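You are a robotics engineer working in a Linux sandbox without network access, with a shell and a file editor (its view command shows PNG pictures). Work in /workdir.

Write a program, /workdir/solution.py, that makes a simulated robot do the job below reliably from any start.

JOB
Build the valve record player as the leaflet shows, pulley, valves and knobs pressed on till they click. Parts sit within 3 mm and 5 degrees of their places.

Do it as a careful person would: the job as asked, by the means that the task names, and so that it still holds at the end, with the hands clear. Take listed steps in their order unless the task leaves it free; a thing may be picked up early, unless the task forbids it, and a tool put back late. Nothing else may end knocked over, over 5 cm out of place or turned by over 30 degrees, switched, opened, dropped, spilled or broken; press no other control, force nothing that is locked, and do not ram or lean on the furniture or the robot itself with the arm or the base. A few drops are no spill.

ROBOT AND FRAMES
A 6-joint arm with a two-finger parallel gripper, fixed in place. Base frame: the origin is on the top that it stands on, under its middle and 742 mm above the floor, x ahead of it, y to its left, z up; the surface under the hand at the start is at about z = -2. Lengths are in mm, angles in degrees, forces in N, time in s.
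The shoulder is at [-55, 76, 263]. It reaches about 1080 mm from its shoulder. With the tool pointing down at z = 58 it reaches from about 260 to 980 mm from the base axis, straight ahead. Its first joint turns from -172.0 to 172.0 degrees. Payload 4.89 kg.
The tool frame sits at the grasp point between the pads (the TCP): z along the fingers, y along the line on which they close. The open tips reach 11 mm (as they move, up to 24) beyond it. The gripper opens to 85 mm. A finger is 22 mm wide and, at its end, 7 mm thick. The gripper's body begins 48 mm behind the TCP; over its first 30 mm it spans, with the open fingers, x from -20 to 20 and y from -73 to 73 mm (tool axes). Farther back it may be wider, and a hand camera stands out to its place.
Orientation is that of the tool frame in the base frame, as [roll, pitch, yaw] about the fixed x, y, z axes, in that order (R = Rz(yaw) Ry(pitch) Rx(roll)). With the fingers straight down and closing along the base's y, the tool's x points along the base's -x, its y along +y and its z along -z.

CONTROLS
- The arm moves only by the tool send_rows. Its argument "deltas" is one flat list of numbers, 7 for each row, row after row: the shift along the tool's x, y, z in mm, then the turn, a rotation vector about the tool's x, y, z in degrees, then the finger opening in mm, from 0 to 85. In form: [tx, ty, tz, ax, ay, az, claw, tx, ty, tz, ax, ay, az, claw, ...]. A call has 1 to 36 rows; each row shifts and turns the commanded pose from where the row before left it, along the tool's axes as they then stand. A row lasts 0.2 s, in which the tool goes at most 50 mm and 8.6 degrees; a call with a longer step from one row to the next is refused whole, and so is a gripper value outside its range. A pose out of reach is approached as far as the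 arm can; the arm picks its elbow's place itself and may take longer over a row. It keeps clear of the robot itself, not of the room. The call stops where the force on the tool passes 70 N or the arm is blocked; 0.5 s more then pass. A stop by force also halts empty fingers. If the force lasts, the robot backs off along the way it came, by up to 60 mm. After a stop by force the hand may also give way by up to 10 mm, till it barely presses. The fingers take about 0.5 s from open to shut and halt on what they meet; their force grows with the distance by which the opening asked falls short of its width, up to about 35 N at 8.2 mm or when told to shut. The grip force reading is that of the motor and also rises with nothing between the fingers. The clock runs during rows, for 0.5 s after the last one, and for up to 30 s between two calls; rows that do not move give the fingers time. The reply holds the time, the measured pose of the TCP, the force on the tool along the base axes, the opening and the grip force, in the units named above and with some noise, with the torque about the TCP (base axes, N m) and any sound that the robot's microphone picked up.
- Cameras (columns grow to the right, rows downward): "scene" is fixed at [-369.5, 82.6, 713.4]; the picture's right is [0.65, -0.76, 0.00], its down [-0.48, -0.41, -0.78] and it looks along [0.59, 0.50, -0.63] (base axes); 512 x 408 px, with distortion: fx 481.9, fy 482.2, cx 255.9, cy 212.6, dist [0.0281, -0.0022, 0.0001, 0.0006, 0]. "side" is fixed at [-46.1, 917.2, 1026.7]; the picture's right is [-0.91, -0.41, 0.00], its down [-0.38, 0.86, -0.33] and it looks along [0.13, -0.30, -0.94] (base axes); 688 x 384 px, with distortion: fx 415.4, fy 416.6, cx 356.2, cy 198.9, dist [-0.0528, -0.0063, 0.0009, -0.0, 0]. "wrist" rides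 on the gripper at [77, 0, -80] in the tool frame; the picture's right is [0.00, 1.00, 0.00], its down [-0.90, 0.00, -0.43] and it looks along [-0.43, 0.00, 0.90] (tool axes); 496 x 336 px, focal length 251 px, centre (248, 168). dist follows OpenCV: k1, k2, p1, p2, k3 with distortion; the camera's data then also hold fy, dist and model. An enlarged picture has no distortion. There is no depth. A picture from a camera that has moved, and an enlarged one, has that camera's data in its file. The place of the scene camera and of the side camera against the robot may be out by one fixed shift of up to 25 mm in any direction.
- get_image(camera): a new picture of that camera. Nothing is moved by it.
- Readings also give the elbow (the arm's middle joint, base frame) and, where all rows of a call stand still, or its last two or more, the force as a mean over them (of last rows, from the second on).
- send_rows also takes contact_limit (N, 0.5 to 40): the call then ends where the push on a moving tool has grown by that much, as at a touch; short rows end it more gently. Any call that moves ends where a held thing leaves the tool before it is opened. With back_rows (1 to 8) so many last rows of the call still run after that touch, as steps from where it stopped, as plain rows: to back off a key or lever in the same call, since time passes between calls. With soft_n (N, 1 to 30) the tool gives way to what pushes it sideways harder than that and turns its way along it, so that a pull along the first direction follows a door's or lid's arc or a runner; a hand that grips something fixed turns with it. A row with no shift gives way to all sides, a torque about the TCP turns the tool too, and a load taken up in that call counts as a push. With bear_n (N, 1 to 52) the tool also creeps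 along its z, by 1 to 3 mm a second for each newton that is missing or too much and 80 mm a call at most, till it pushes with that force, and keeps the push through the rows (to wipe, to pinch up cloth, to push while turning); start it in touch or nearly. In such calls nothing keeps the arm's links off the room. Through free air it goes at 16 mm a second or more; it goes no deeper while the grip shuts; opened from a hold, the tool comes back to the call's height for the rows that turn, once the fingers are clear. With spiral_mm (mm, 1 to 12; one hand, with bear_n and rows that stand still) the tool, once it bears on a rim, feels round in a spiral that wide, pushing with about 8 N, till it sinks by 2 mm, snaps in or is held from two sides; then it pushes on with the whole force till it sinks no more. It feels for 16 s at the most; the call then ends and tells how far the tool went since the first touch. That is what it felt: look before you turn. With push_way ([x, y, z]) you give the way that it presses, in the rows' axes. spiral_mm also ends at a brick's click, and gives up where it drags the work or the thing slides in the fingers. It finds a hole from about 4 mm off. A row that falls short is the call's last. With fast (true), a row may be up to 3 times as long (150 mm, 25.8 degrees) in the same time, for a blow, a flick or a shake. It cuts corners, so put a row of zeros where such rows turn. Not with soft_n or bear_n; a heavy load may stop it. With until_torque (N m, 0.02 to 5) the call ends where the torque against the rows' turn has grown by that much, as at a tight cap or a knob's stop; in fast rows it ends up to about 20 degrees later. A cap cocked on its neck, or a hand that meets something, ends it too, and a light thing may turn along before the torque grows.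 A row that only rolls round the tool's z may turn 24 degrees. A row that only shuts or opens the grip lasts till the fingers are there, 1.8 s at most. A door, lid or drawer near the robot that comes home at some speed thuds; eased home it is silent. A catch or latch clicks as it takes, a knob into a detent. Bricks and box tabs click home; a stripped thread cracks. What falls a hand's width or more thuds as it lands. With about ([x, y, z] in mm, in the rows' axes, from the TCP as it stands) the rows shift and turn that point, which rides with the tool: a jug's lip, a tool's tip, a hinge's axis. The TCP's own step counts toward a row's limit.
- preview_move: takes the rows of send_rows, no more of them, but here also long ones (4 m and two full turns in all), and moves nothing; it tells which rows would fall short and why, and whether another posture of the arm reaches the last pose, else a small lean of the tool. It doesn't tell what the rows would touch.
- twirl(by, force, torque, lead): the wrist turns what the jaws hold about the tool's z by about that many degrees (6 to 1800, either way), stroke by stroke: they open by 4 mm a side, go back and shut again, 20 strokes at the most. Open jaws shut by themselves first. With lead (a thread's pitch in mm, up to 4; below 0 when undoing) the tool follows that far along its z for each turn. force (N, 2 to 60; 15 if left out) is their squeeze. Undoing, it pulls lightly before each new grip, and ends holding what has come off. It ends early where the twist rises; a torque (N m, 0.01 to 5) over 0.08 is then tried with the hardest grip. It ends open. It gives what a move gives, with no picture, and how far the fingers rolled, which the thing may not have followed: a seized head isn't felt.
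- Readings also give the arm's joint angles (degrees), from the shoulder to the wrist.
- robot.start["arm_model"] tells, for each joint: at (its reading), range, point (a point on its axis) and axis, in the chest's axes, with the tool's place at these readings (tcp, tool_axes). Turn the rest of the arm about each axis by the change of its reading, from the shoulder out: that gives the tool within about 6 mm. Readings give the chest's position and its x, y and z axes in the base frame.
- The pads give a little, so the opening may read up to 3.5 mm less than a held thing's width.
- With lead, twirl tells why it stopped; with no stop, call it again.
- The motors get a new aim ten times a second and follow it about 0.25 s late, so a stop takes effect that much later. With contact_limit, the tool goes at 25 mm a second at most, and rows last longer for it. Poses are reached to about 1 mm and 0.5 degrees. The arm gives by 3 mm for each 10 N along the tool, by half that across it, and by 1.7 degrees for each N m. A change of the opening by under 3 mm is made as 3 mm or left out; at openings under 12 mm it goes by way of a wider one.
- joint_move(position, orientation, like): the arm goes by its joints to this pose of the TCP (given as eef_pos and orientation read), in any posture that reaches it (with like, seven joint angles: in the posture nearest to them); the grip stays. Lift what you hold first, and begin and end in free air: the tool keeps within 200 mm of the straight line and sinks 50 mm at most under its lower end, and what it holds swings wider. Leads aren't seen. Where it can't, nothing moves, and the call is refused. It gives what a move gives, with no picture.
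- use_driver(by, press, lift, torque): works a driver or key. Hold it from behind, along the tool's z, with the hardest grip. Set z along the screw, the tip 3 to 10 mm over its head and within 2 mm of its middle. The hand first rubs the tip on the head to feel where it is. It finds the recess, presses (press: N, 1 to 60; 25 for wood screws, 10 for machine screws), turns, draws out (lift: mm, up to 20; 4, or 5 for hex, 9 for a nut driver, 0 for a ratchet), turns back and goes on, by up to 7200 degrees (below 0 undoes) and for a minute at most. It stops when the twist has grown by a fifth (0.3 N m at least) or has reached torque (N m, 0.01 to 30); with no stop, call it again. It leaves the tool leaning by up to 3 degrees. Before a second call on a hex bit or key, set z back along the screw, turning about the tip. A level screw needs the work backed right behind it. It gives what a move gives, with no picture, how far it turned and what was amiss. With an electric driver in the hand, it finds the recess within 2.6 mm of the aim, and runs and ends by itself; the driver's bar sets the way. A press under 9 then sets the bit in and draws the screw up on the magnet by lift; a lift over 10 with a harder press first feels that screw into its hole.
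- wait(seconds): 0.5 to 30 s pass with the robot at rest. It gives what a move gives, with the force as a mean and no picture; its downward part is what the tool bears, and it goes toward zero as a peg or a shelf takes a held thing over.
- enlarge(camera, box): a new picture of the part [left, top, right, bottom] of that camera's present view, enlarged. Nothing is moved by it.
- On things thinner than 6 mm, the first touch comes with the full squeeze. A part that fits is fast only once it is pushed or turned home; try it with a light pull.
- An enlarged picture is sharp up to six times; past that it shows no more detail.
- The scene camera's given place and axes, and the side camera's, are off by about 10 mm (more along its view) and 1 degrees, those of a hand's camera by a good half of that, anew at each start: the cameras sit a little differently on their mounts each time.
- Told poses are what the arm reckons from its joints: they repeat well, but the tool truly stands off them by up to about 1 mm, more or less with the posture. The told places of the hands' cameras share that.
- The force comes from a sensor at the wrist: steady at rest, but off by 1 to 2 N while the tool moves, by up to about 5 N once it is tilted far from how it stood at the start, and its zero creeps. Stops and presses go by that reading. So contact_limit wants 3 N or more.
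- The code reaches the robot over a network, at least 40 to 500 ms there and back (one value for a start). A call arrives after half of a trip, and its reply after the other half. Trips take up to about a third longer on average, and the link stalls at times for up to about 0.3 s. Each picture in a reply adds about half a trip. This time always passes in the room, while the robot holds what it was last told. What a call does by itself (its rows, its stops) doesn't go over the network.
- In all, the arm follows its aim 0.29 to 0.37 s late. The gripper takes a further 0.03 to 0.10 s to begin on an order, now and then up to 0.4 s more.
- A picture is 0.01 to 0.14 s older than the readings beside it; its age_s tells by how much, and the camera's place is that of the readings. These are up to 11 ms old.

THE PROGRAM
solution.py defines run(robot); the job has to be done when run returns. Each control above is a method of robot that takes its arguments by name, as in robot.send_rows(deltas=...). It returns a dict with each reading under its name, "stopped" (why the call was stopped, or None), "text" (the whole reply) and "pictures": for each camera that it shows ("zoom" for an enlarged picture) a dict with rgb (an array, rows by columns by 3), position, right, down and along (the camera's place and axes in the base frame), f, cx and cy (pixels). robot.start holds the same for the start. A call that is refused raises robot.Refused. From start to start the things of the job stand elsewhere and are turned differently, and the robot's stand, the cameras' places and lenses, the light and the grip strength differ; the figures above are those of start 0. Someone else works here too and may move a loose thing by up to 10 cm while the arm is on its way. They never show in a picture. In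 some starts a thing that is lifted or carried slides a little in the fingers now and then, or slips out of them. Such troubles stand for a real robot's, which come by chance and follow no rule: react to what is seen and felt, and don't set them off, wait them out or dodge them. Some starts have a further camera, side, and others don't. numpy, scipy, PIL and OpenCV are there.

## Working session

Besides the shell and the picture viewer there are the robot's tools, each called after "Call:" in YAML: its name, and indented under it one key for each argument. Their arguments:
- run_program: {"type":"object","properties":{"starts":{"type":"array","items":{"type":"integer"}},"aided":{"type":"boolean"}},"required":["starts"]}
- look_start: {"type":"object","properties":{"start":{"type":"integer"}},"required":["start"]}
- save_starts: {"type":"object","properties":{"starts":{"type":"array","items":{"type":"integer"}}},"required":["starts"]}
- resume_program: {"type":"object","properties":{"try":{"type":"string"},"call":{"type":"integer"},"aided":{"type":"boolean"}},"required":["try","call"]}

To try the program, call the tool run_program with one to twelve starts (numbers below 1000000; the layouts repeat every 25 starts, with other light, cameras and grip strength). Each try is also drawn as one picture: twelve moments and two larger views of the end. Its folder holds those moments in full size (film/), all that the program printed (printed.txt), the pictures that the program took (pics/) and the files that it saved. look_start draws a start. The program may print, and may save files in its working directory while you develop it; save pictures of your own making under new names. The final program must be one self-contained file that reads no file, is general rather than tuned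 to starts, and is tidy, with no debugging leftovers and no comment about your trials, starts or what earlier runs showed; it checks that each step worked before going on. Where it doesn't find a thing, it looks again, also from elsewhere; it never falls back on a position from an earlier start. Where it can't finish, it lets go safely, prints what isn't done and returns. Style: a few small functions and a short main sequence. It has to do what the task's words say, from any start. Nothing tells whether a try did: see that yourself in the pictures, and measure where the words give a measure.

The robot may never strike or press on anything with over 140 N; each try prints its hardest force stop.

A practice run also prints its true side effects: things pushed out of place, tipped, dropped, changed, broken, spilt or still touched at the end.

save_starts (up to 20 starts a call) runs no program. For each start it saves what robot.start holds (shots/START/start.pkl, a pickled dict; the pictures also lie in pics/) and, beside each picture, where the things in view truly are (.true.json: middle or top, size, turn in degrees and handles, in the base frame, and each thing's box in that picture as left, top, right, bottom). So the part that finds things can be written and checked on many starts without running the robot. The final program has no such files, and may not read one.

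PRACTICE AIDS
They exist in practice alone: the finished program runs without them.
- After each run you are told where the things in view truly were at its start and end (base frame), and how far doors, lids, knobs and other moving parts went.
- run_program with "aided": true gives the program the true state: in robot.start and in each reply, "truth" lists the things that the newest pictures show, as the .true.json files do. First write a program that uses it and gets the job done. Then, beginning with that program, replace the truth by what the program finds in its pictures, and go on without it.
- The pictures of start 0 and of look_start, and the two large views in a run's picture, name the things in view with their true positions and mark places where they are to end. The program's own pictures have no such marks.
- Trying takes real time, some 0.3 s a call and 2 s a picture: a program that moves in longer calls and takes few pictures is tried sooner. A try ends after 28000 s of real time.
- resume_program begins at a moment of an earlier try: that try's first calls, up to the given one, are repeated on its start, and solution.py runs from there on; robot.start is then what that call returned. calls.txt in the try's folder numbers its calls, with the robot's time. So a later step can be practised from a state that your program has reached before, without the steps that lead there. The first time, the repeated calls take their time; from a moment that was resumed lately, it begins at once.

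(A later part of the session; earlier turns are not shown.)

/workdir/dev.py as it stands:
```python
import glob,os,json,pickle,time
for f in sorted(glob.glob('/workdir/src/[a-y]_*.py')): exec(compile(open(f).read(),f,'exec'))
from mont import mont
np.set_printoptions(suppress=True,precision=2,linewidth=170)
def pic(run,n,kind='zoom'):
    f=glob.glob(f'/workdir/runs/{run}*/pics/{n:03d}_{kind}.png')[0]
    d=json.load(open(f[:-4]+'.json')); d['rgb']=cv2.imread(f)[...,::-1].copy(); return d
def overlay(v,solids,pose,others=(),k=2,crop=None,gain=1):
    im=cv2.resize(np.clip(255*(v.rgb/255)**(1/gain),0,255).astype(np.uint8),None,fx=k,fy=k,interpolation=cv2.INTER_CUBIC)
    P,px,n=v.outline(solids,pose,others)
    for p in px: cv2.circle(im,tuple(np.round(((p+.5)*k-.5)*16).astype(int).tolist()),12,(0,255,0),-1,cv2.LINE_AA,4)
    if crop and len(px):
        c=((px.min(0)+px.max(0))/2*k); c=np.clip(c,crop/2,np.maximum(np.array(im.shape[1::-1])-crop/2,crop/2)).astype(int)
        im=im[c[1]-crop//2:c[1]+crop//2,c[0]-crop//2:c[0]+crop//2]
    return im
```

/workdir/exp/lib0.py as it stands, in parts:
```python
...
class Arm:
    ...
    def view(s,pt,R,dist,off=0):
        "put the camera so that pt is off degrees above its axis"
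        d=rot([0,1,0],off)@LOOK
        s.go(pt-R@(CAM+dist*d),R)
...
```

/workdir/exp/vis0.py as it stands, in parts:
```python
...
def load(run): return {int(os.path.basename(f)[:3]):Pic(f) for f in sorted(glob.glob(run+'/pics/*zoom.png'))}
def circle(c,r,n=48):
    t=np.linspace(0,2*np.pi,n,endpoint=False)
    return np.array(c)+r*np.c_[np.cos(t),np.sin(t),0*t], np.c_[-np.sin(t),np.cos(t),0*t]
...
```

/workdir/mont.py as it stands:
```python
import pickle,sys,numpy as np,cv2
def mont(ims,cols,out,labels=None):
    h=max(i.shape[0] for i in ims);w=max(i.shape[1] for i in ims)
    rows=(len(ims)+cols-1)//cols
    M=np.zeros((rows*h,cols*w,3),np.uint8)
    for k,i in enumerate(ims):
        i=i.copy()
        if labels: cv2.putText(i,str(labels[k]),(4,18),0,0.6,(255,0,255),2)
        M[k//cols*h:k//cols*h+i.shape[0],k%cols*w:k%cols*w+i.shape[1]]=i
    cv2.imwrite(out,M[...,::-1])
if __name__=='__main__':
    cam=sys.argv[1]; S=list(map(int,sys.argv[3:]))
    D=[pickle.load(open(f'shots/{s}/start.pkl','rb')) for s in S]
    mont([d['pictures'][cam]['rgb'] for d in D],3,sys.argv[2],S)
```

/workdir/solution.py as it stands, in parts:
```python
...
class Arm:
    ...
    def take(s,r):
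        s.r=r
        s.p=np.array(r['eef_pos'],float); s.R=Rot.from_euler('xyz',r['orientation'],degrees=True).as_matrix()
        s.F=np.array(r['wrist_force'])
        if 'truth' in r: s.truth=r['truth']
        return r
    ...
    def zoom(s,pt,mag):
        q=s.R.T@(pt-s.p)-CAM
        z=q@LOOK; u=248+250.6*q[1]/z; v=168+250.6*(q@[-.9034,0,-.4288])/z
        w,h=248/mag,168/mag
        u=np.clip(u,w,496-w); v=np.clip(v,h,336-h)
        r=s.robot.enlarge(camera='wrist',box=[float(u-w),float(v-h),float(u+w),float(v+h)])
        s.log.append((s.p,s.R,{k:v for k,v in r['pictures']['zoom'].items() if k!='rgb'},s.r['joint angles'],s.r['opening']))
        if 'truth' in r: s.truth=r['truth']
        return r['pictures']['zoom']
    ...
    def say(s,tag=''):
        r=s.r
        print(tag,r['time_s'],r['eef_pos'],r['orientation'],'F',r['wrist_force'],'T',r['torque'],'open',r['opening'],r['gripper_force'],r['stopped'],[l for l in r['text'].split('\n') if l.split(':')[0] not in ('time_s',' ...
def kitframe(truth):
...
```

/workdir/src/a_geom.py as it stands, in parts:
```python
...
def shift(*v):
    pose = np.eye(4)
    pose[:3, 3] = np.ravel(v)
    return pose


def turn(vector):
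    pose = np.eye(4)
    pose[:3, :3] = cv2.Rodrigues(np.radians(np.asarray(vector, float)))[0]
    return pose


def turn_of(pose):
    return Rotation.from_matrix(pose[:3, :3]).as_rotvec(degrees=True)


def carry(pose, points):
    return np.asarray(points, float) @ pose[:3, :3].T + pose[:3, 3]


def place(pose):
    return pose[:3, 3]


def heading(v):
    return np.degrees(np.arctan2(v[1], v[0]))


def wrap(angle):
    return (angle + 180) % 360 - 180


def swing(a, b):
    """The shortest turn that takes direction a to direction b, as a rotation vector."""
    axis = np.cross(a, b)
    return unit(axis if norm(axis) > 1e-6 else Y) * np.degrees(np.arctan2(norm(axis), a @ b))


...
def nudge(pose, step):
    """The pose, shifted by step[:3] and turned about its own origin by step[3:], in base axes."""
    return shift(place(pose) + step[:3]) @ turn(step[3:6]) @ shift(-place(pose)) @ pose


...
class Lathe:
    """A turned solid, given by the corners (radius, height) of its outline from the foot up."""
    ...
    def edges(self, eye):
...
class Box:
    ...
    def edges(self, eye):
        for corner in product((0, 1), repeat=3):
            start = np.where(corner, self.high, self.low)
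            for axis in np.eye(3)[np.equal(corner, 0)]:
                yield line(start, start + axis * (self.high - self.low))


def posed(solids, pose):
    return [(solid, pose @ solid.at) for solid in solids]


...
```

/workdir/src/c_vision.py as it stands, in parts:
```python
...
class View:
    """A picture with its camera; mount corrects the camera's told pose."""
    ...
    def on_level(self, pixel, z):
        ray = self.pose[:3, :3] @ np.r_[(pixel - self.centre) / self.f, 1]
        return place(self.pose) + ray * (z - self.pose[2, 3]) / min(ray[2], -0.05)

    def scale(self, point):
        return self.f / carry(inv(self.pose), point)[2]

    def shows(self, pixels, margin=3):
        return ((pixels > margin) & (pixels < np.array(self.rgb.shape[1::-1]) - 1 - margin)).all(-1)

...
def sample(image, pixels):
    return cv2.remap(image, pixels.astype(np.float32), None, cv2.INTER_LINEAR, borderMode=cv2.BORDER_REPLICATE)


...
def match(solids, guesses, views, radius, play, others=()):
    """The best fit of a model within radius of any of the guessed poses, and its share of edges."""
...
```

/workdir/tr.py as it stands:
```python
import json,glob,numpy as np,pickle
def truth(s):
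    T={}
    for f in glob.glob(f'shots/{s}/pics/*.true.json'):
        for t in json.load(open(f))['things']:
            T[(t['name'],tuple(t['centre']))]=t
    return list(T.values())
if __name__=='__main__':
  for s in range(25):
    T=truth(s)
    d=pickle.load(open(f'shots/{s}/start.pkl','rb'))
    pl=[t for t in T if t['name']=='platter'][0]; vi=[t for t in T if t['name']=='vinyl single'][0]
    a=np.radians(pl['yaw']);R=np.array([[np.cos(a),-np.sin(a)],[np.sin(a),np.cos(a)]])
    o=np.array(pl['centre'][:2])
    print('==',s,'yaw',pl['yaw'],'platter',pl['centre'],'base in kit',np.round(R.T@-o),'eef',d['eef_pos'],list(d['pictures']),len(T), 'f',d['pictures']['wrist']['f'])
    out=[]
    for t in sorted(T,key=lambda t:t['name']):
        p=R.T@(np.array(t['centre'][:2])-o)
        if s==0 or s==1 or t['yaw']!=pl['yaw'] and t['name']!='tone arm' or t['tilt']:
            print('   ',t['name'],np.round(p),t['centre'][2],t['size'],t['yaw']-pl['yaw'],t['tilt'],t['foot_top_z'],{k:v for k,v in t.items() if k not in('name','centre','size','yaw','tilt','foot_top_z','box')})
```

View /workdir/v/a.png

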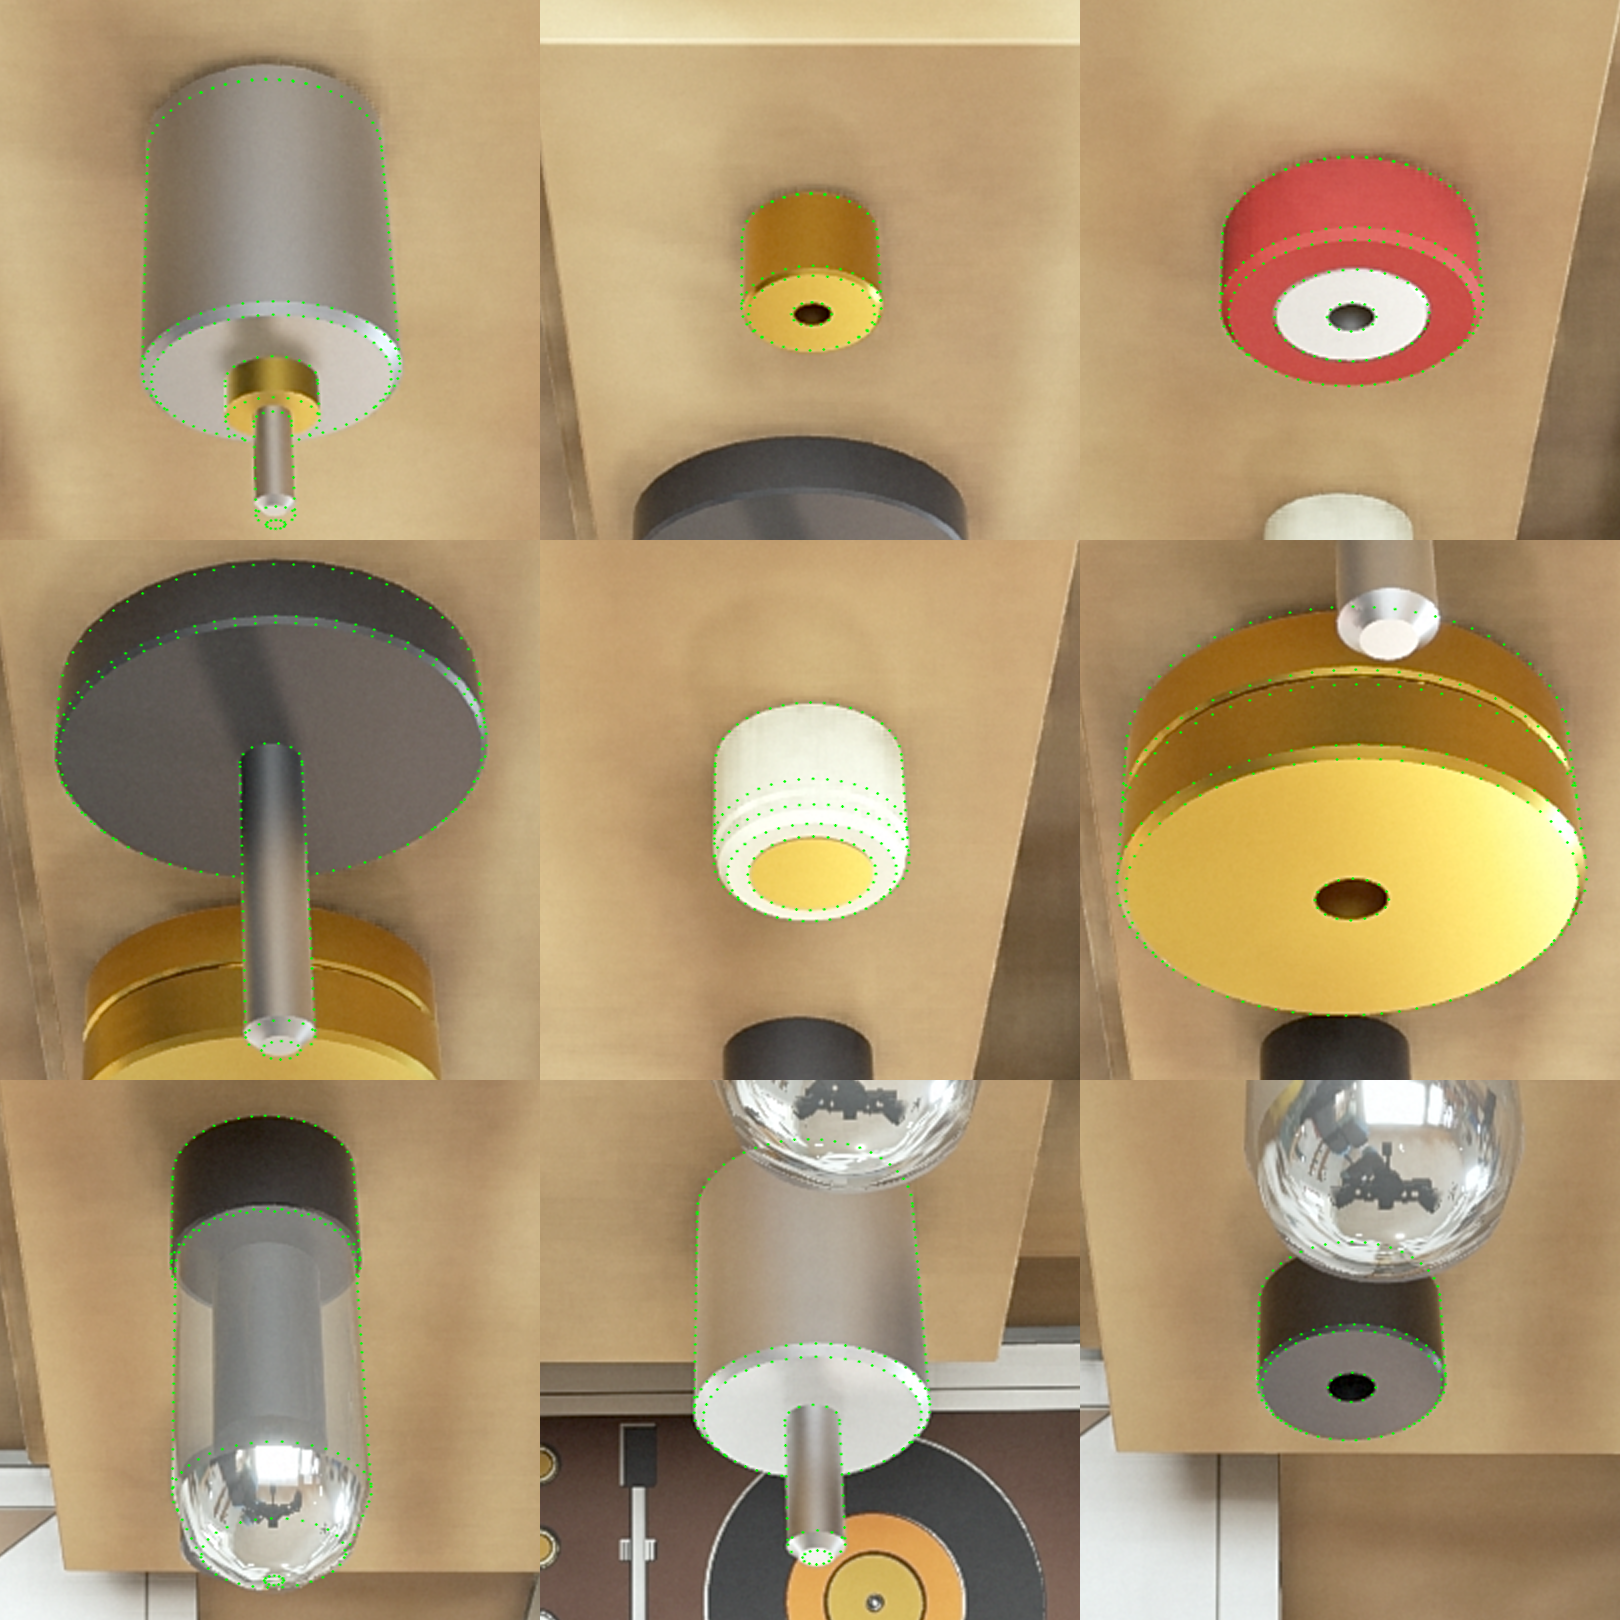

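```bash
cd /workdir; cat > src/d_kitfind.py <<'E'


def shades(rgb):
    """Brightness, warmth and redness, which change little with the light."""
    r, g, b = np.moveaxis(np.log(np.float32(rgb) + 15), -1, 0)
    return np.stack([(r + g + b) / 3, r - b, 2 * (r - g)], -1)


def grid(xs, ys, z):
    return np.stack(np.broadcast_arrays(xs[None], ys[:, None], z), -1).astype(float)


def spot_kit(view):
    """The kit's rough pose from the pattern of plinth, record and platter, and how well it matches."""
    pitch = 6
    cells = grid(np.arange(-360, 230, pitch), np.arange(-240, 150, pitch), 45)
    plan = np.full(cells.shape, (165, 120, 70))
    plan[PLINTH.gap(cells) < 0] = 90, 50, 35
    for part, radius, colour in (PLATTER, 85, (75, 72, 72)), (RECORD, 87, (35, 30, 28)), (RECORD, 46, (215, 135, 45)):
        plan[norm((cells - place(part.home))[..., :2], axis=-1) < radius] = colour
    middle, span = view.on_level(view.centre, 45) * [1, 1, 0], np.arange(-840, 840, pitch)
    picture, best = cv2.blur(shades(view.rgb), (3, 3)), (None, -1)
    for yaw in range(0, 360, 3):
        frame = shift(middle) @ turn(yaw * Z)
        pixels = view.pixels(carry(frame, grid(span, span, 45)))
        level = np.where(view.shows(pixels)[..., None], sample(picture, pixels), np.median(picture, (0, 1)))
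        _, score, _, corner = cv2.minMaxLoc(cv2.matchTemplate(level, shades(plan), cv2.TM_CCOEFF_NORMED))
        if score > best[1]:
            best = frame @ shift(*(span[list(corner)] - cells[0, 0, :2]), 0), score
    return best
E
cat > t2.py <<'E'
import dev
from dev import *
from tr import truth
from types import SimpleNamespace as NS
dev.PLINTH=Box((-118,199.5),(-97.5,125),(7,47)); dev.PLATTER=NS(home=shift(-245,-132,23)); dev.RECORD=NS(home=shift(-245,56,47))
for s in range(25):
    d=pickle.load(open(f'shots/{s}/start.pkl','rb')); K=truekit(truth(s)); o=[]
    for c in ('scene','side','wrist'):
        t=time.time(); T,sc=spot_kit(View(d['pictures'][c])); E=inv(K)@T
        o.append(f"{c} {sc:.2f} {place(E)[:2].round()} {turn_of(E)[2]:.0f}")
    print(s,*o,round(time.time()-t,1))
E
cat >> dev.py <<'E'
SL={'drive motor':(320,-177),'idler wheel':(255,-107),'platter':(-245,-131.5),'record weight':(385,-37),'arm rest':(320,103),'counterweight':(385,103),'motor pulley':(385,-177),'vinyl single':(-245,56)}
def truekit(truth):
    A=np.array([SL[t['name']] for t in truth if t['name'] in SL]); B=np.array([t['centre'][:2] for t in truth if t['name'] in SL])
    a=(A-A.mean(0))@[1,1j]; b=(B-B.mean(0))@[1,1j]; yaw=np.degrees(np.angle((b*a.conj()).sum()))
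    return shift(*B.mean(0),0)@turn(yaw*Z)@shift(*-A.mean(0),0)
E
python3 t2.py
```

```text
0 scene 0.53 [-59.  32.] -2 side 0.75 [-2.  2.] -2 wrist 0.45 [-5. -4.] -2 2.2
1 scene 0.47 [ 257. -511.] -170 side 0.73 [ -1. -15.] -2 wrist 0.31 [593. 740.] 55 2.1
2 scene 0.48 [ -4. -62.] -12 side 0.75 [14. -9.] 0 wrist 0.53 [ 11. -27.] -3 2.3
3 scene 0.63 [-5. 33.] -0 side 0.77 [-1. -4.] -3 wrist 0.38 [421. 615.] -144 2.1
4 scene 0.62 [ 15. -15.] -7 side 0.74 [ 4. 13.] -1 wrist 0.39 [362. 557.] -94 2.3
5 scene 0.69 [  1. -25.] -5 side 0.73 [15. -1.] -2 wrist 0.39 [ 795. -382.] -38 2.2
6 scene 0.54 [-50. -59.] -10 side 0.73 [  0. -14.] -1 wrist 0.36 [264. 112.] -178 2.2
7 scene 0.55 [-34. -64.] -7 side 0.75 [ -7. -13.] -1 wrist 0.62 [  3. -12.] -4 2.1
8 scene 0.67 [ -7. -23.] -4 side 0.72 [ 2. -2.] -1 wrist 0.34 [-413.  174.] 140 2.2
9 scene 0.68 [10. -4.] 2 side 0.75 [  9. -11.] -4 wrist 0.38 [270. 496.] -16 2.2
10 scene 0.66 [ 19. -18.] -5 side 0.72 [ 31. -11.] -2 wrist 0.45 [ 741. -365.] -65 2.2
11 scene 0.52 [-31.  14.] -2 side 0.55 [-317.  289.] 118 wrist 0.58 [6. 1.] 1 2.1
12 scene 0.48 [ 228. -492.] -168 side 0.72 [-11. -23.] -3 wrist 0.39 [ 786. -379.] -36 2.1
13 scene 0.64 [ -7. -36.] -9 side 0.69 [-12.   4.] -0 wrist 0.38 [ 714. -269.] -18 2.1
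14 scene 0.51 [-11. -50.] -10 side 0.75 [ 17. -11.] -4 wrist 0.34 [ 746. -147.] -13 2.3
15 scene 0.47 [-10. -41.] -14 side 0.73 [10. 13.] -2 wrist 0.33 [244. 101.] -176 2.2
16 scene 0.68 [-13.  28.] -2 side 0.74 [-2. 16.] 1 wrist 0.40 [ -94. -138.] -32 2.1
17 scene 0.65 [ -8. -15.] -1 side 0.74 [-2. 22.] -1 wrist 0.37 [ -4. 797.] 44 2.2
18 scene 0.52 [ 26. -38.] -11 side 0.69 [11. -4.] -2 wrist 0.33 [281. 105.] -176 2.3
19 scene 0.68 [ 23. -11.] -5 side 0.73 [ 10. -15.] -5 wrist 0.44 [19.  2.] 1 2.1
20 scene 0.47 [-600. -335.] -113 side 0.75 [ 13. -23.] -2 wrist 0.43 [ 748. -126.] 1 2.1
21 scene 0.63 [-10. -14.] -6 side 0.71 [ 16. -19.] -3 wrist 0.38 [ 62. 826.] 45 2.1
22 scene 0.56 [-11. -40.] -2 side 0.72 [-22.   1.] -2 wrist 0.39 [-252.  456.] 94 2.1
23 scene 0.49 [-25. -39.] -11 side 0.69 [-10.  -3.] -5 wrist 0.41 [ 12. -13.] -2 2.0
24 scene 0.66 [ -0. -59.] -8 side 0.74 [ 13. -12.] -2 wrist 0.37 [ -8. -11.] -2 2.0
```

```bash
cd /workdir; cat > t3.py <<'E'
from dev import *
M=shift(-6.07,-3.44,-1.8)@turn([-0.06,0.27,0.11]); KIT=shift(272.26,661.01,0)@turn(-93.945*Z)
d=pickle.load(open('shots/0/start.pkl','rb'))
I=[]
for v in (View(d['pictures']['wrist'],M),View(d['pictures']['side'])):
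    im=sample(v.rgb,v.pixels(carry(KIT,grid(np.arange(-450,550,.7),np.arange(300,-300,-.7),47)))).astype(np.uint8)
    for x in range(-400,550,50):
        for y in range(-300,300,50):
            cv2.circle(im,(int((x+450)/.7),int((300-y)/.7)),2 if x%100==0 and y%100==0 else 1,(0,255,0),-1)
    I.append(im)
mont(I,1,'v/a.png')
E
python3 t3.py
```

```text
(no output)
```

View /workdir/v/a.png

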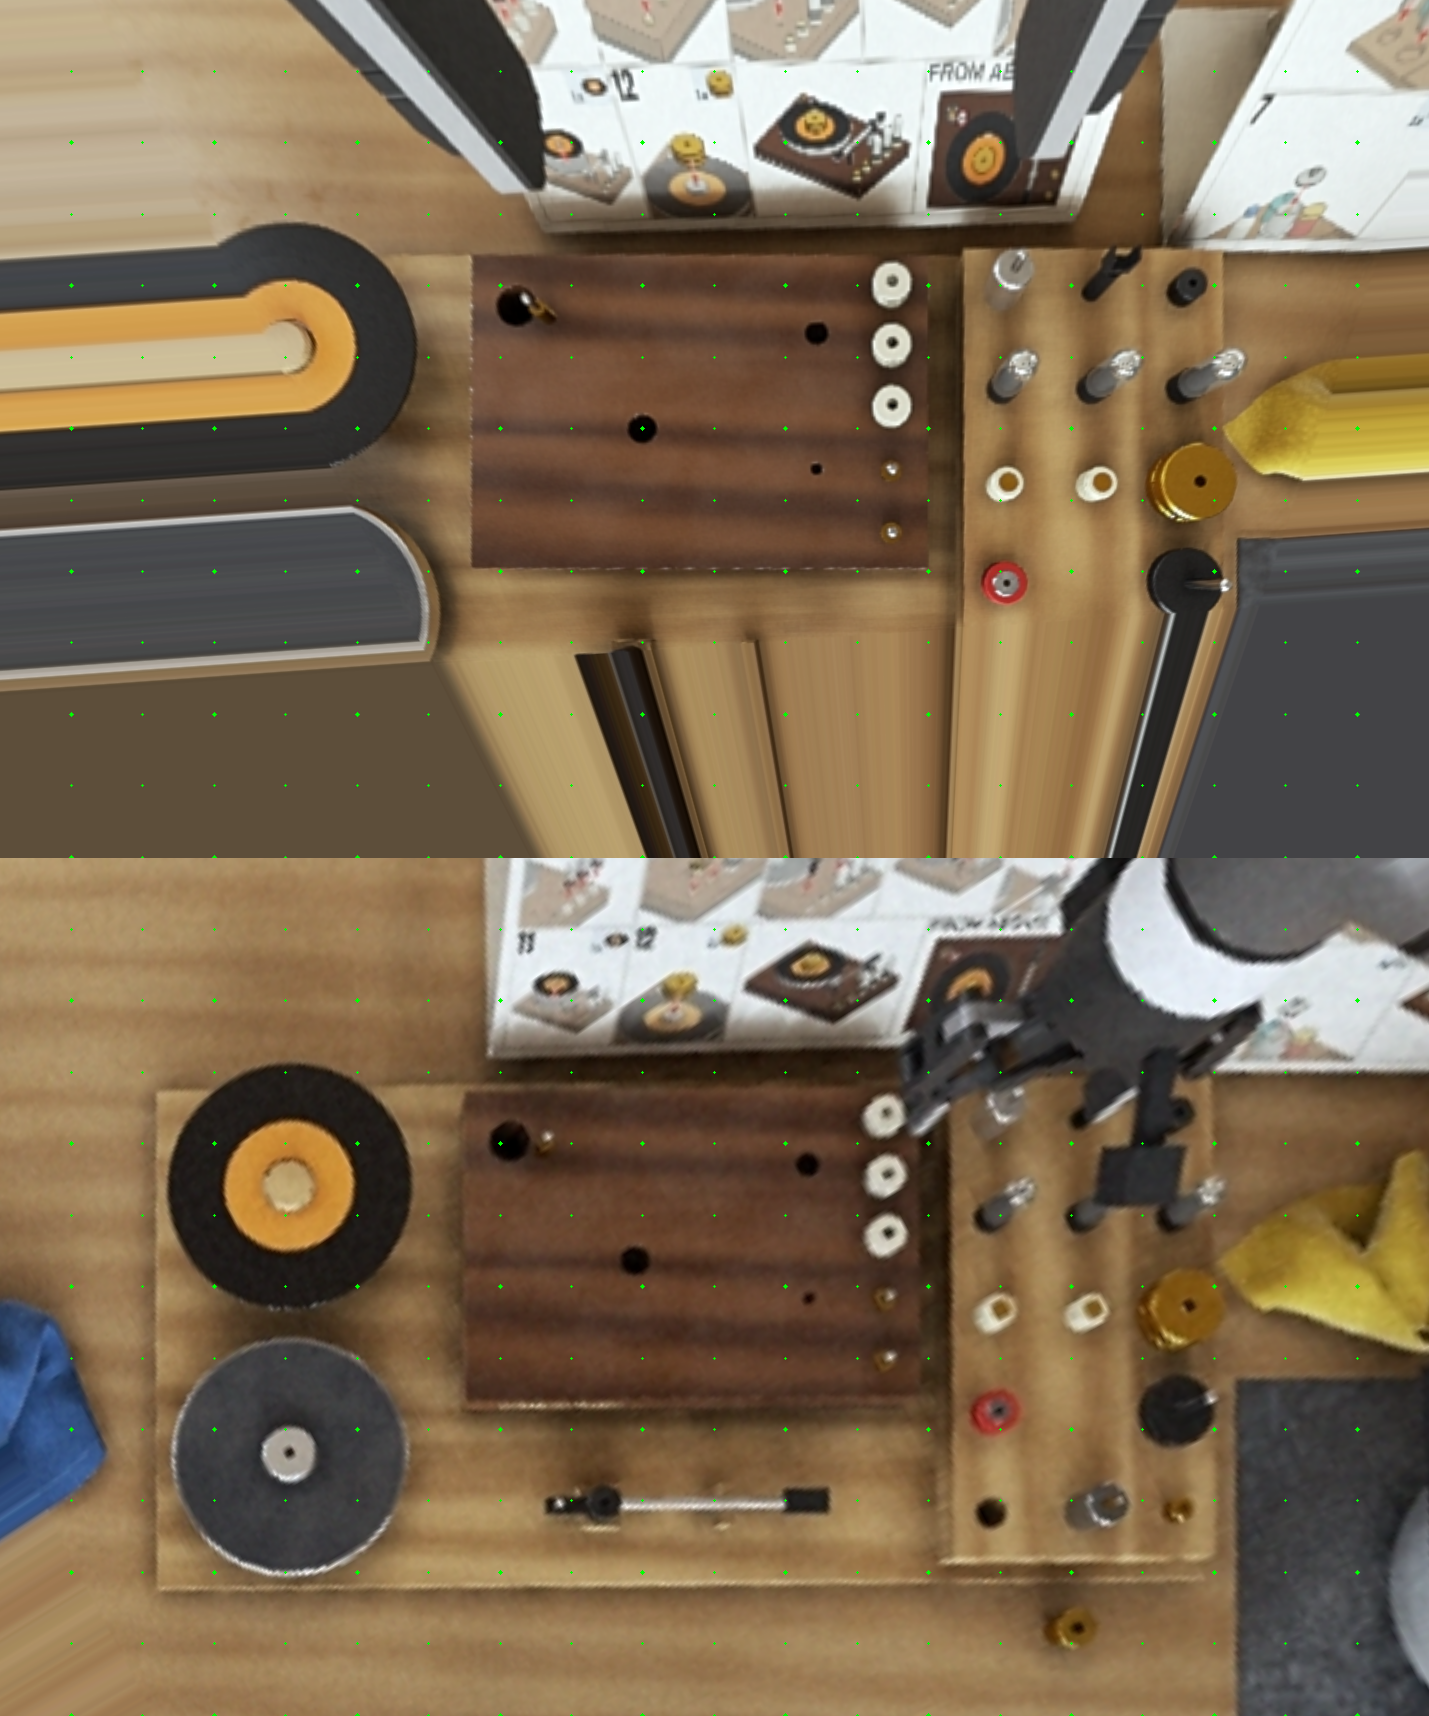

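```bash
cd /workdir; cat > src/d_kitfind.py <<'E'


def likeness(rgb, colour):
    """How like the colour each pixel is, from 0 to 1; brightness counts for little."""
    r, g, b = np.moveaxis(np.log(rgb + 20) - np.log(np.float32(colour) + 20), -1, 0)
    return np.exp(-((r + g + b) / 2.4) ** 2 - ((r - b) / 0.42) ** 2 - ((r - 2 * g + b) / 0.26) ** 2)


def grid(xs, ys, z):
    return np.stack(np.broadcast_arrays(xs[None], ys[:, None], z), -1).astype(float)


def spot_kit(view, pitch=6):
    """The kit's rough pose from the colours of plinth, record and platter, and how well they match."""
    cells = grid(np.arange(-360, 210, pitch), np.arange(-246, 150, pitch), 45)
    record, platter = (norm((cells - place(part.home))[..., :2], axis=-1) for part in (RECORD, PLATTER))
    patches = [(PLINTH.gap(cells) < 0, WALNUT), ((record > 22) & (record < 42), ORANGE),
               ((record > 50) & (record < 84), BLACK), ((platter > 25) & (platter < 78), SLATE),
               ((platter > 92) & (platter < 114), OAK), ((record > 92) & (record < 114), OAK)]
    maps = [cv2.blur(likeness(view.rgb, colour), (3, 3)) for _, colour in patches]
    span, best = np.arange(-780, 780, pitch), (None, -1)
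    for yaw in range(0, 360, 3):
        frame = shift(view.on_level(view.centre, 45) * [1, 1, 0]) @ turn(yaw * Z)
        pixels, scores = view.pixels(carry(frame, grid(span, span, 45))), 1
        for (patch, _), like in zip(patches, maps):
            level = sample(like, pixels) * view.shows(pixels) + 0.01
            scores = scores * cv2.matchTemplate(level, np.float32(patch / patch.sum()), cv2.TM_CCORR)
        _, score, _, corner = cv2.minMaxLoc(scores ** (1 / len(patches)))
        if score > best[1]:
            best = frame @ shift(*(span[list(corner)] - cells[0, 0, :2]), 0), score
    return best
E
sed -i 's/^for s in range(25):/dev.WALNUT=(85,48,34); dev.ORANGE=(215,135,50); dev.BLACK=(32,27,25); dev.SLATE=(72,68,66); dev.OAK=(150,110,62)\nfor s in range(25):/' t2.py; python3 t2.py
```

```text
0 scene 0.49 [-53.  58.] 4 side 0.75 [ 0. 16.] 1 wrist 0.28 [152.  59.] 172 2.3
1 scene 0.67 [10. -3.] -2 side 0.77 [ 1. -3.] 1 wrist 0.25 [12. 96.] -179 2.3
2 scene 0.58 [  7. -25.] -3 side 0.80 [14. -9.] 0 wrist 0.45 [11. -0.] 3 2.2
3 scene 0.58 [-6. 42.] 3 side 0.76 [3. 8.] -0 wrist 0.26 [446. 333.] -12 2.3
4 scene 0.77 [17. -1.] -4 side 0.79 [ 2. 27.] 2 wrist 0.27 [606. 416.] 23 2.3
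5 scene 0.76 [7. 2.] 1 side 0.81 [12.  9.] 1 wrist 0.27 [ 235. -222.] 127 2.5
6 scene 0.62 [-44. -35.] -4 side 0.75 [1. 2.] 2 wrist 0.23 [593. 429.] 26 2.4
7 scene 0.59 [-27. -36.] -1 side 0.71 [-4. -3.] 2 wrist 0.64 [ 3. 13.] 2 2.5
8 scene 0.74 [ -7. -10.] -1 side 0.74 [ 2. 12.] 2 wrist 0.25 [13. 65.] -175 2.4
9 scene 0.71 [10. -4.] 2 side 0.77 [11.  1.] -1 wrist 0.22 [453. 426.] -1 2.6
10 scene 0.69 [19. -3.] -2 side 0.68 [ 31. -11.] -2 wrist 0.26 [134.  27.] -179 2.6
11 scene 0.58 [-29.  44.] 4 side 0.57 [ -8. -10.] 1 wrist 0.48 [ 6. 26.] 7 2.6
12 scene 0.57 [-6. -8.] -3 side 0.75 [-12. -10.] -0 wrist 0.22 [ 224. -237.] 129 2.3
13 scene 0.74 [ 4. -2.] -0 side 0.73 [-14.  19.] 3 wrist 0.29 [  66. -229.] 123 2.4
14 scene 0.64 [ -2. -23.] -4 side 0.77 [18.  1.] -1 wrist 0.26 [168.  -8.] 158 2.3
15 scene 0.72 [1. 3.] -2 side 0.79 [10. 13.] -2 wrist 0.24 [428. 446.] 4 2.5
16 scene 0.75 [-8. 37.] 1 side 0.71 [-2. 16.] 1 wrist 0.33 [ 53. -23.] 139 2.4
17 scene 0.67 [-14.  15.] 5 side 0.81 [-2. 36.] 2 wrist 0.32 [166.  37.] 179 2.4
18 scene 0.68 [37. -2.] -2 side 0.79 [9. 9.] 1 wrist 0.26 [442. 461.] 1 2.3
19 scene 0.78 [19.  8.] -2 side 0.77 [13. 12.] 1 wrist 0.41 [18. 40.] 10 2.4
20 scene 0.50 [-30.  25.] 7 side 0.76 [12. -7.] 1 wrist 0.30 [ 191. -111.] 133 2.3
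21 scene 0.75 [-5.  8.] -0 side 0.76 [19.  8.] 3 wrist 0.26 [205.  28.] 180 2.4
22 scene 0.63 [-11.  -0.] 7 side 0.81 [-17.  16.] 1 wrist 0.35 [168. -17.] -176 2.4
23 scene 0.62 [-11.   1.] -2 side 0.77 [-6. 21.] 1 wrist 0.28 [124.  22.] -179 2.7
24 scene 0.77 [  9. -32.] -2 side 0.78 [13. -2.] 1 wrist 0.30 [143.  26.] 178 2.6
```

```bash
cd /workdir; cat > src/b_kit.py <<'E'


# ---------------------------------------------------------------- the kit
# Its frame: origin under the plinth's main bore, x towards the tray, y towards the leaflet.

OAK, WALNUT, ORANGE, BLACK, SLATE = (150, 110, 62), (85, 48, 34), (215, 135, 50), (32, 28, 26), (72, 68, 66)
BRASS, STEEL, RED, CREAM = (150, 100, 18), (135, 125, 118), (180, 42, 38), (215, 205, 175)


def ring(radius, *at):
    return Lathe((radius, 0), at=shift(at))


TABLE = Box((-900, 900), (-900, 900), (-60, -2))
BOARD = Box((-350, 425), (-232, 140), (-9, 7))
TRAY = Box((228.3, 415.6), (-209, 134.7), (0, 35))
PLINTH = Box((-120.5, 199.5), (-97.5, 122.5), (0, 47))
SOCKETS = [Lathe((13, 0), (13, 9.4), (12.4, 10), (4.3, 10), at=shift(173.5, y, 47)) for y in (98.5, 56.5, 14.5)]
SHAFTS = [Lathe((7, 0), (7, 2), (3, 2), (3, 10.8), (1.8, 12), at=shift(173.5, y, 47)) for y in (-29.5, -71.5)]
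STUD = Lathe((5, 0), (5, 13), (2.5, 13), (2.5, 25), (1.5, 26), at=shift(-66, 78, 47))
BORES = [ring(10.3, 0, 0, 47), ring(14.3, -88.5, 86, 47), ring(8.3, 121.5, 67.5, 47), ring(4.3, 121.5, -27.5, 47)]
FITTINGS = SOCKETS + SHAFTS + [STUD] + BORES
STANDS = [Lathe((35, 7), (35, 47), (17, 47), (17, 53), at=shift(-245, 56, 0)),
          Lathe((50, 7), (50, 23), at=shift(-245, -132, 0))]
LEAFLETS = [Box((-120, 330), (0, 150), (0, 330), at=shift(0, 165, -2) @ turn(-30 * X)),
            Box((380, 820), (0, 150), (0, 330), at=shift(0, 145, -2) @ turn(-30 * X))]
FIXTURES = [TABLE, BOARD, TRAY, PLINTH, STUD] + SOCKETS + SHAFTS + STANDS + LEAFLETS

from types import SimpleNamespace as NS
PLATTER=NS(home=shift(-245,-132,23)); RECORD=NS(home=shift(-245,56,47))
E
cat > src/e_hand.py <<'E'


# ---------------------------------------------------------------- the arm

DOWN = turn(180 * X)


def pointing_down(side, lean=0.0):
    """The hand pointing down with its camera towards the heading side, leant over to that side."""
    return turn(side * Z) @ turn(lean * Y) @ DOWN


def tip_reach(opening):
    return np.sqrt(57.15 ** 2 - (opening / 2 - 6) ** 2) - 33.15


@lru_cache(None)
def hand_solids(opening):
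    half, tip = opening / 2, tip_reach(opening)
    link = np.array([0, 34 - opening / 2.9, -12 - opening / 4 - tip])
    solids = [Box((-20, 20), (-40, 40), (-100, -48)), Box((-40, 40), (-40, 40), (-200, -96)),
              Box((62, 98), (-16, 16), (-120, -88)), Box((-57, -30), (-18, 18), (-125, -83))]
    for side in np.eye(4), turn(180 * Z):
        solids += [Box((-11, 11), (half, half + 7), (tip - 38, tip), side),
                   Box((-8, 8), (half, half + 11), (tip - 13, tip - 5), side),
                   Box((-8, 8), (half, half + 14), (tip - 44, tip - 12), side),
                   Box((-20, 20), (half, half + 15), (-50, tip - 39), side),
                   Box((-14, 14), (half, half + 31), (tip - 58, tip - 43), side),
                   Box((-14, 14), (-7, 7), (0, norm(link) + 7),
                       side @ shift(0, half + 24, tip - 51) @ turn(swing(Z, link)))]
    return solids


@lru_cache(None)
def skin(solid):
    """Points all over a solid's surface."""
    size = solid.high - solid.low
    if isinstance(solid, Box):
        counts = np.minimum(size // 4 + 2, 9).astype(int)
        points = np.array(list(product(*map(np.linspace, solid.low, solid.high, counts))))
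        return carry(solid.at, points[solid.gap(points) > -0.01])
    return carry(solid.at, np.concatenate([p for eye in (X, Y) for p, _ in solid.edges(999 * eye)])[::2])


@lru_cache(None)
def hand_skin(opening):
    return np.concatenate([skin(solid) for solid in hand_solids(opening)])


def between(start, goal, pitch=45.0, spin=0):
    """Poses from start to goal, a row apart; spin adds whole turns about the tool's axis."""
    leans = [swing(-Z, pose[:3, 2]) for pose in (start, goal)]
    sides = [heading((turn(-lean) @ pose)[:3, 0]) for lean, pose in zip(leans, (start, goal))]
    twist = wrap(sides[1] - sides[0]) + 360 * spin
    count = int(max(norm(place(goal) - place(start)) / pitch, (abs(twist) + norm(leans[1] - leans[0])) / 8.4)) + 1
    return [shift(place(start) * (1 - t) + place(goal) * t) @ turn(leans[0] * (1 - t) + leans[1] * t)
            @ pointing_down(sides[0] + t * twist) for t in np.arange(1, count + 1) / count]


def rows_through(poses, claw):
    steps = [inv(a) @ b for a, b in zip(poses, poses[1:])]
    return [float(x) for step in steps for x in (*place(step), *turn_of(step), claw)]


class Arm:
    def __init__(self, robot):
        self.robot, self.claw, self.mount = robot, 85.0, np.eye(4)
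        self.read(robot.start)
        self.model = {key: np.array(value, float) for key, value in robot.start["arm_model"].items()}
        self.chest = shift(robot.start["chest position"])
        self.lens = View(robot.start["pictures"]["wrist"])
        self.eye = inv(self.pose) @ self.lens.told

    def read(self, reply):
        self.reply = reply
        self.pose = shift(reply["eef_pos"]) @ turn(Rotation.from_euler("xyz", reply["orientation"], True).as_rotvec(True))
        self.joints, self.opening = np.array(reply["joint angles"]), reply["opening"]
        self.force = np.array(reply.get("mean force", reply["wrist_force"]))

    def links(self, joints):
        """The tool's pose and the joints' places and axes at these joint angles."""
        model, pose, points, axes = self.model, self.chest, [], []
        for point, axis, angle in zip(model["point"], model["axis"], joints - model["at"]):
            points.append(carry(pose, point))
            axes.append(pose[:3, :3] @ axis)
            pose = pose @ shift(point) @ turn(axis * angle) @ shift(-point)
        tool = shift(model["tcp"])
        tool[:3, :3] = model["tool_axes"].T
        return pose @ tool, np.array(points), np.array(axes)

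    def solve(self, goal, joints):
        """The joint angles near the given ones that reach the goal, or None."""
        for _ in range(25):
            pose, points, axes = self.links(joints)
            miss = np.r_[place(goal) - place(pose), 5 * turn_of(goal @ inv(pose))]
            if norm(miss) < 1:
                low, high = (self.model["range"] + np.outer(norm(axes, axis=1), [3, -3])).T
                return joints if (low <= joints + 0.01).all() and (joints - 0.01 <= high).all() else None
            slopes = np.c_[np.radians(np.cross(axes, place(pose) - points)), 5 * axes]
            step = np.linalg.solve(slopes @ slopes.T + 0.02 * np.eye(len(joints)), slopes @ miss)
            joints = joints + step * min(1, 25 / np.abs(step).max())
        return None

    def limb_points(self, joints):
        """Points along the middle of the forearm and the wrist."""
        pose, points, axes = self.links(joints)
        wrist = carry(pose, -242 * Z)
        ends = [(points[3], points[4]), (points[4] + 20 * axes[4], points[5]), (points[5] + 20 * axes[5], wrist),
                (carry(pose, -265 * Z), carry(pose, -200 * Z))]
        return np.concatenate([np.linspace(a, b, 6) for a, b in ends])

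    def allows(self, poses):
        """Whether the arm can follow these poses without meeting itself."""
        some = poses[::-(len(poses) // 36 + 1)][::-1]
        r = self.robot.preview_move(deltas=rows_through([self.pose] + some, self.claw))
        print(r["text"], list(r))
        return True

    def follow(self, poses, **options):
        """Sends the poses as rows; tells whether all of them ran."""
        for first in range(0, len(poses), 36):
            chunk = poses[first:first + 36]
            start = poses[first - 1] if first else self.pose
            self.read(self.robot.send_rows(deltas=rows_through([start] + chunk, self.claw), **options))
            if self.reply["stopped"] or "out of reach" in self.reply["text"]:
                return False
        return True

    def move(self, goal, pitch=45.0, **options):
        return self.follow(between(self.pose, goal, pitch), **options)

    def grip(self, opening):
        self.claw = float(np.clip(opening, 0, 85))
        self.follow([self.pose])

    def picture(self, point=None, size=None):
        """A view from the hand's camera, enlarged to what lies within size of the point."""
        height, width = self.lens.rgb.shape[:2]
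        middle = half = np.array([width, height]) / 2
        if point is not None:
            self.lens.pose = self.pose @ self.eye @ self.mount
            half = middle * np.clip(size * self.lens.scale(point) / middle[1], 1 / 6, 1)
            middle = np.clip(self.lens.pixels(point), half, 2 * middle - half)
        reply = self.robot.enlarge(camera="wrist", box=np.r_[middle - half, middle + half].tolist())
        return View(reply["pictures"]["zoom"], self.mount, posed(hand_solids(round(self.opening))[4:], self.pose))

    def facing(self, point, side, slant, distance):
        """The pose from which the camera sees the point from the heading side, slant off the vertical."""
        sight = turn(12 * X)[:3, 2] * distance
        return shift(point) @ pointing_down(side, slant - 13.4) @ shift(-carry(self.eye, sight))
E
cat > src/f_bench.py <<'E'


def find_kit(arm):
    fixed = [spot_kit(View(p)) for name, p in arm.robot.start["pictures"].items() if name != "wrist"]
    kit, score = max(fixed, key=lambda found: found[1])
    arm.move(arm.facing(carry(kit, (-20, -50, 45)), heading(kit[:3, 0]) - 90, 0, 400))
    kit, score = spot_kit(arm.picture())
    print(score)
    views, poses = [], []
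    for side, slant, distance, radius in (-90, 5, 300, 30), (-90, 42, 230, 8), (-140, 10, 200, 12), (-20, -8, 200, 14), (0, 40, 230, 12), (70, 10, 230, 14):
        point = carry(kit, (150, 40, 50))
        arm.move(arm.facing(point, heading(kit[:3, 0]) + side, slant, distance))
        views.append(arm.picture(point, 45 + 1.5 * radius))
        yaws = range(-9, 10, 3) if len(views) == 1 else [0]
        guesses = [shift(point) @ turn(yaw * Z) @ shift(-point) @ kit for yaw in yaws]
        pose, share = match(FITTINGS, guesses, views[-1:], radius, (9, 9, 5, .5, .5, 2))
        print(place(pose), share)
        poses.append(pose)
        kit = shift(place(pose) * [1, 1, 0]) @ turn(heading(pose[:3, 0]) * Z)
    marks = np.array([place(f.at) + f.z[-1] * Z for f in SOCKETS + BORES[2:]])
    seen = [view.pixels(carry(pose, marks)) for view, pose in zip(views, poses)]

    def misses(x):
        for view in views:
            view.pose = view.told @ nudge(np.eye(4), x[:6])
        return np.r_[np.ravel([view.pixels(carry(nudge(kit, x[6:]), marks)) - s for view, s in zip(views, seen)]), x[9:11] * 3]

    s = least_squares(misses, np.zeros(12), loss="soft_l1")
    print(s.x.round(2), np.abs(s.fun).mean(), np.abs(s.fun).max())
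    arm.mount = nudge(np.eye(4), s.x[:6])
    return nudge(kit, s.x[6:])
E
cat > exp/e3.py <<'E'
import pickle
def run(robot):
    np.set_printoptions(suppress=True,precision=2)
    arm=Arm(robot); kit=find_kit(arm); yaw=heading(kit[:3,0]); log=[]
    def look(p,side,slant,dist,size=None):
        p=carry(kit,p); g=arm.facing(p,yaw+side,slant,dist)
        h=max(g[2,3],arm.pose[2,3],150)
        a=shift(0,0,h-arm.pose[2,3])@arm.pose; b=shift(0,0,h-g[2,3])@g
        path=between(arm.pose,a)+between(a,b)+between(b,g)
        j=arm.joints
        for q in path:
            if j is not None: j=arm.solve(q,j)
        ok=arm.follow(path); print(ok,j,arm.joints)
        arm.picture(p if size else None,size); log.append((arm.pose,arm.opening))
    look((250,120,10),0,10,300,90)
    look((230,-180,10),-90,10,380,130)
    look((230,60,10),-90,5,380,130)
    for t in robot.start['truth']:
        if t['name'] in('main bearing','spindle hub','arm pillar'):
            p=carry(inv(kit),t['centre'])
            if t['name']=='arm pillar' and p[1]<120: continue
            if t['name']=='spindle hub' and p[0]>370: continue
            look(p,-90,8,220,45); look(p,-20,25,220,45)
    if abs(robot.start['eef_pos'][0]-260)<1:
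        look((250,200,100),-90,15,420); look((350,200,100),-90,45,450); look((50,200,100),-90,45,450); look((450,50,0),-120,15,400)
        look((-245,56,30),-50,66,260,60); look((-245,-132,20),-20,66,260,60); look((30,-167,20),-70,60,230,70); look((-66,78,60),-60,60,200,22); look((173,-50,55),-110,60,200,28)
        look((320,103,60),-50,50,200,30);look((320,103,60),-90,0,200,30)
        look((100,-100,40),-90,13.4,220)
        for d in ([.2,0,0,0,0,0],[.2,0,0,0,0,0],[-.2,0,0,0,0,0],[0,.3,0,0,0,0],[0,-.3,0,0,0,0],[0,0,0,.3,0,0],[0,0,0,-.3,0,0],[0,0,0,0,.3,0],[0,0,0,0,-.3,0],[0,0,20,0,0,0],[0,0,-20,0,0,0],[0]*6):
            p=arm.pose; arm.move(p@nudge(np.eye(4),np.array(d,float))); e=inv(p)@arm.pose; print(d,place(e),turn_of(e))
        arm.allows([shift(0,0,30)@arm.pose]); arm.allows([shift(0,0,30)@arm.pose,shift(900,0,30)@arm.pose]); arm.allows([shift(150,150,50)@pointing_down(180)])
    arm.grip(25); arm.picture(carry(arm.pose,15*Z),25); log.append((arm.pose,arm.opening))
    pickle.dump(dict(log=log,kit=kit,mount=arm.mount,truth=robot.start['truth']),open('log.pkl','wb'))
E
cat src/[a-y]_*.py exp/e3.py > solution.py
```

```text
(no output)
```

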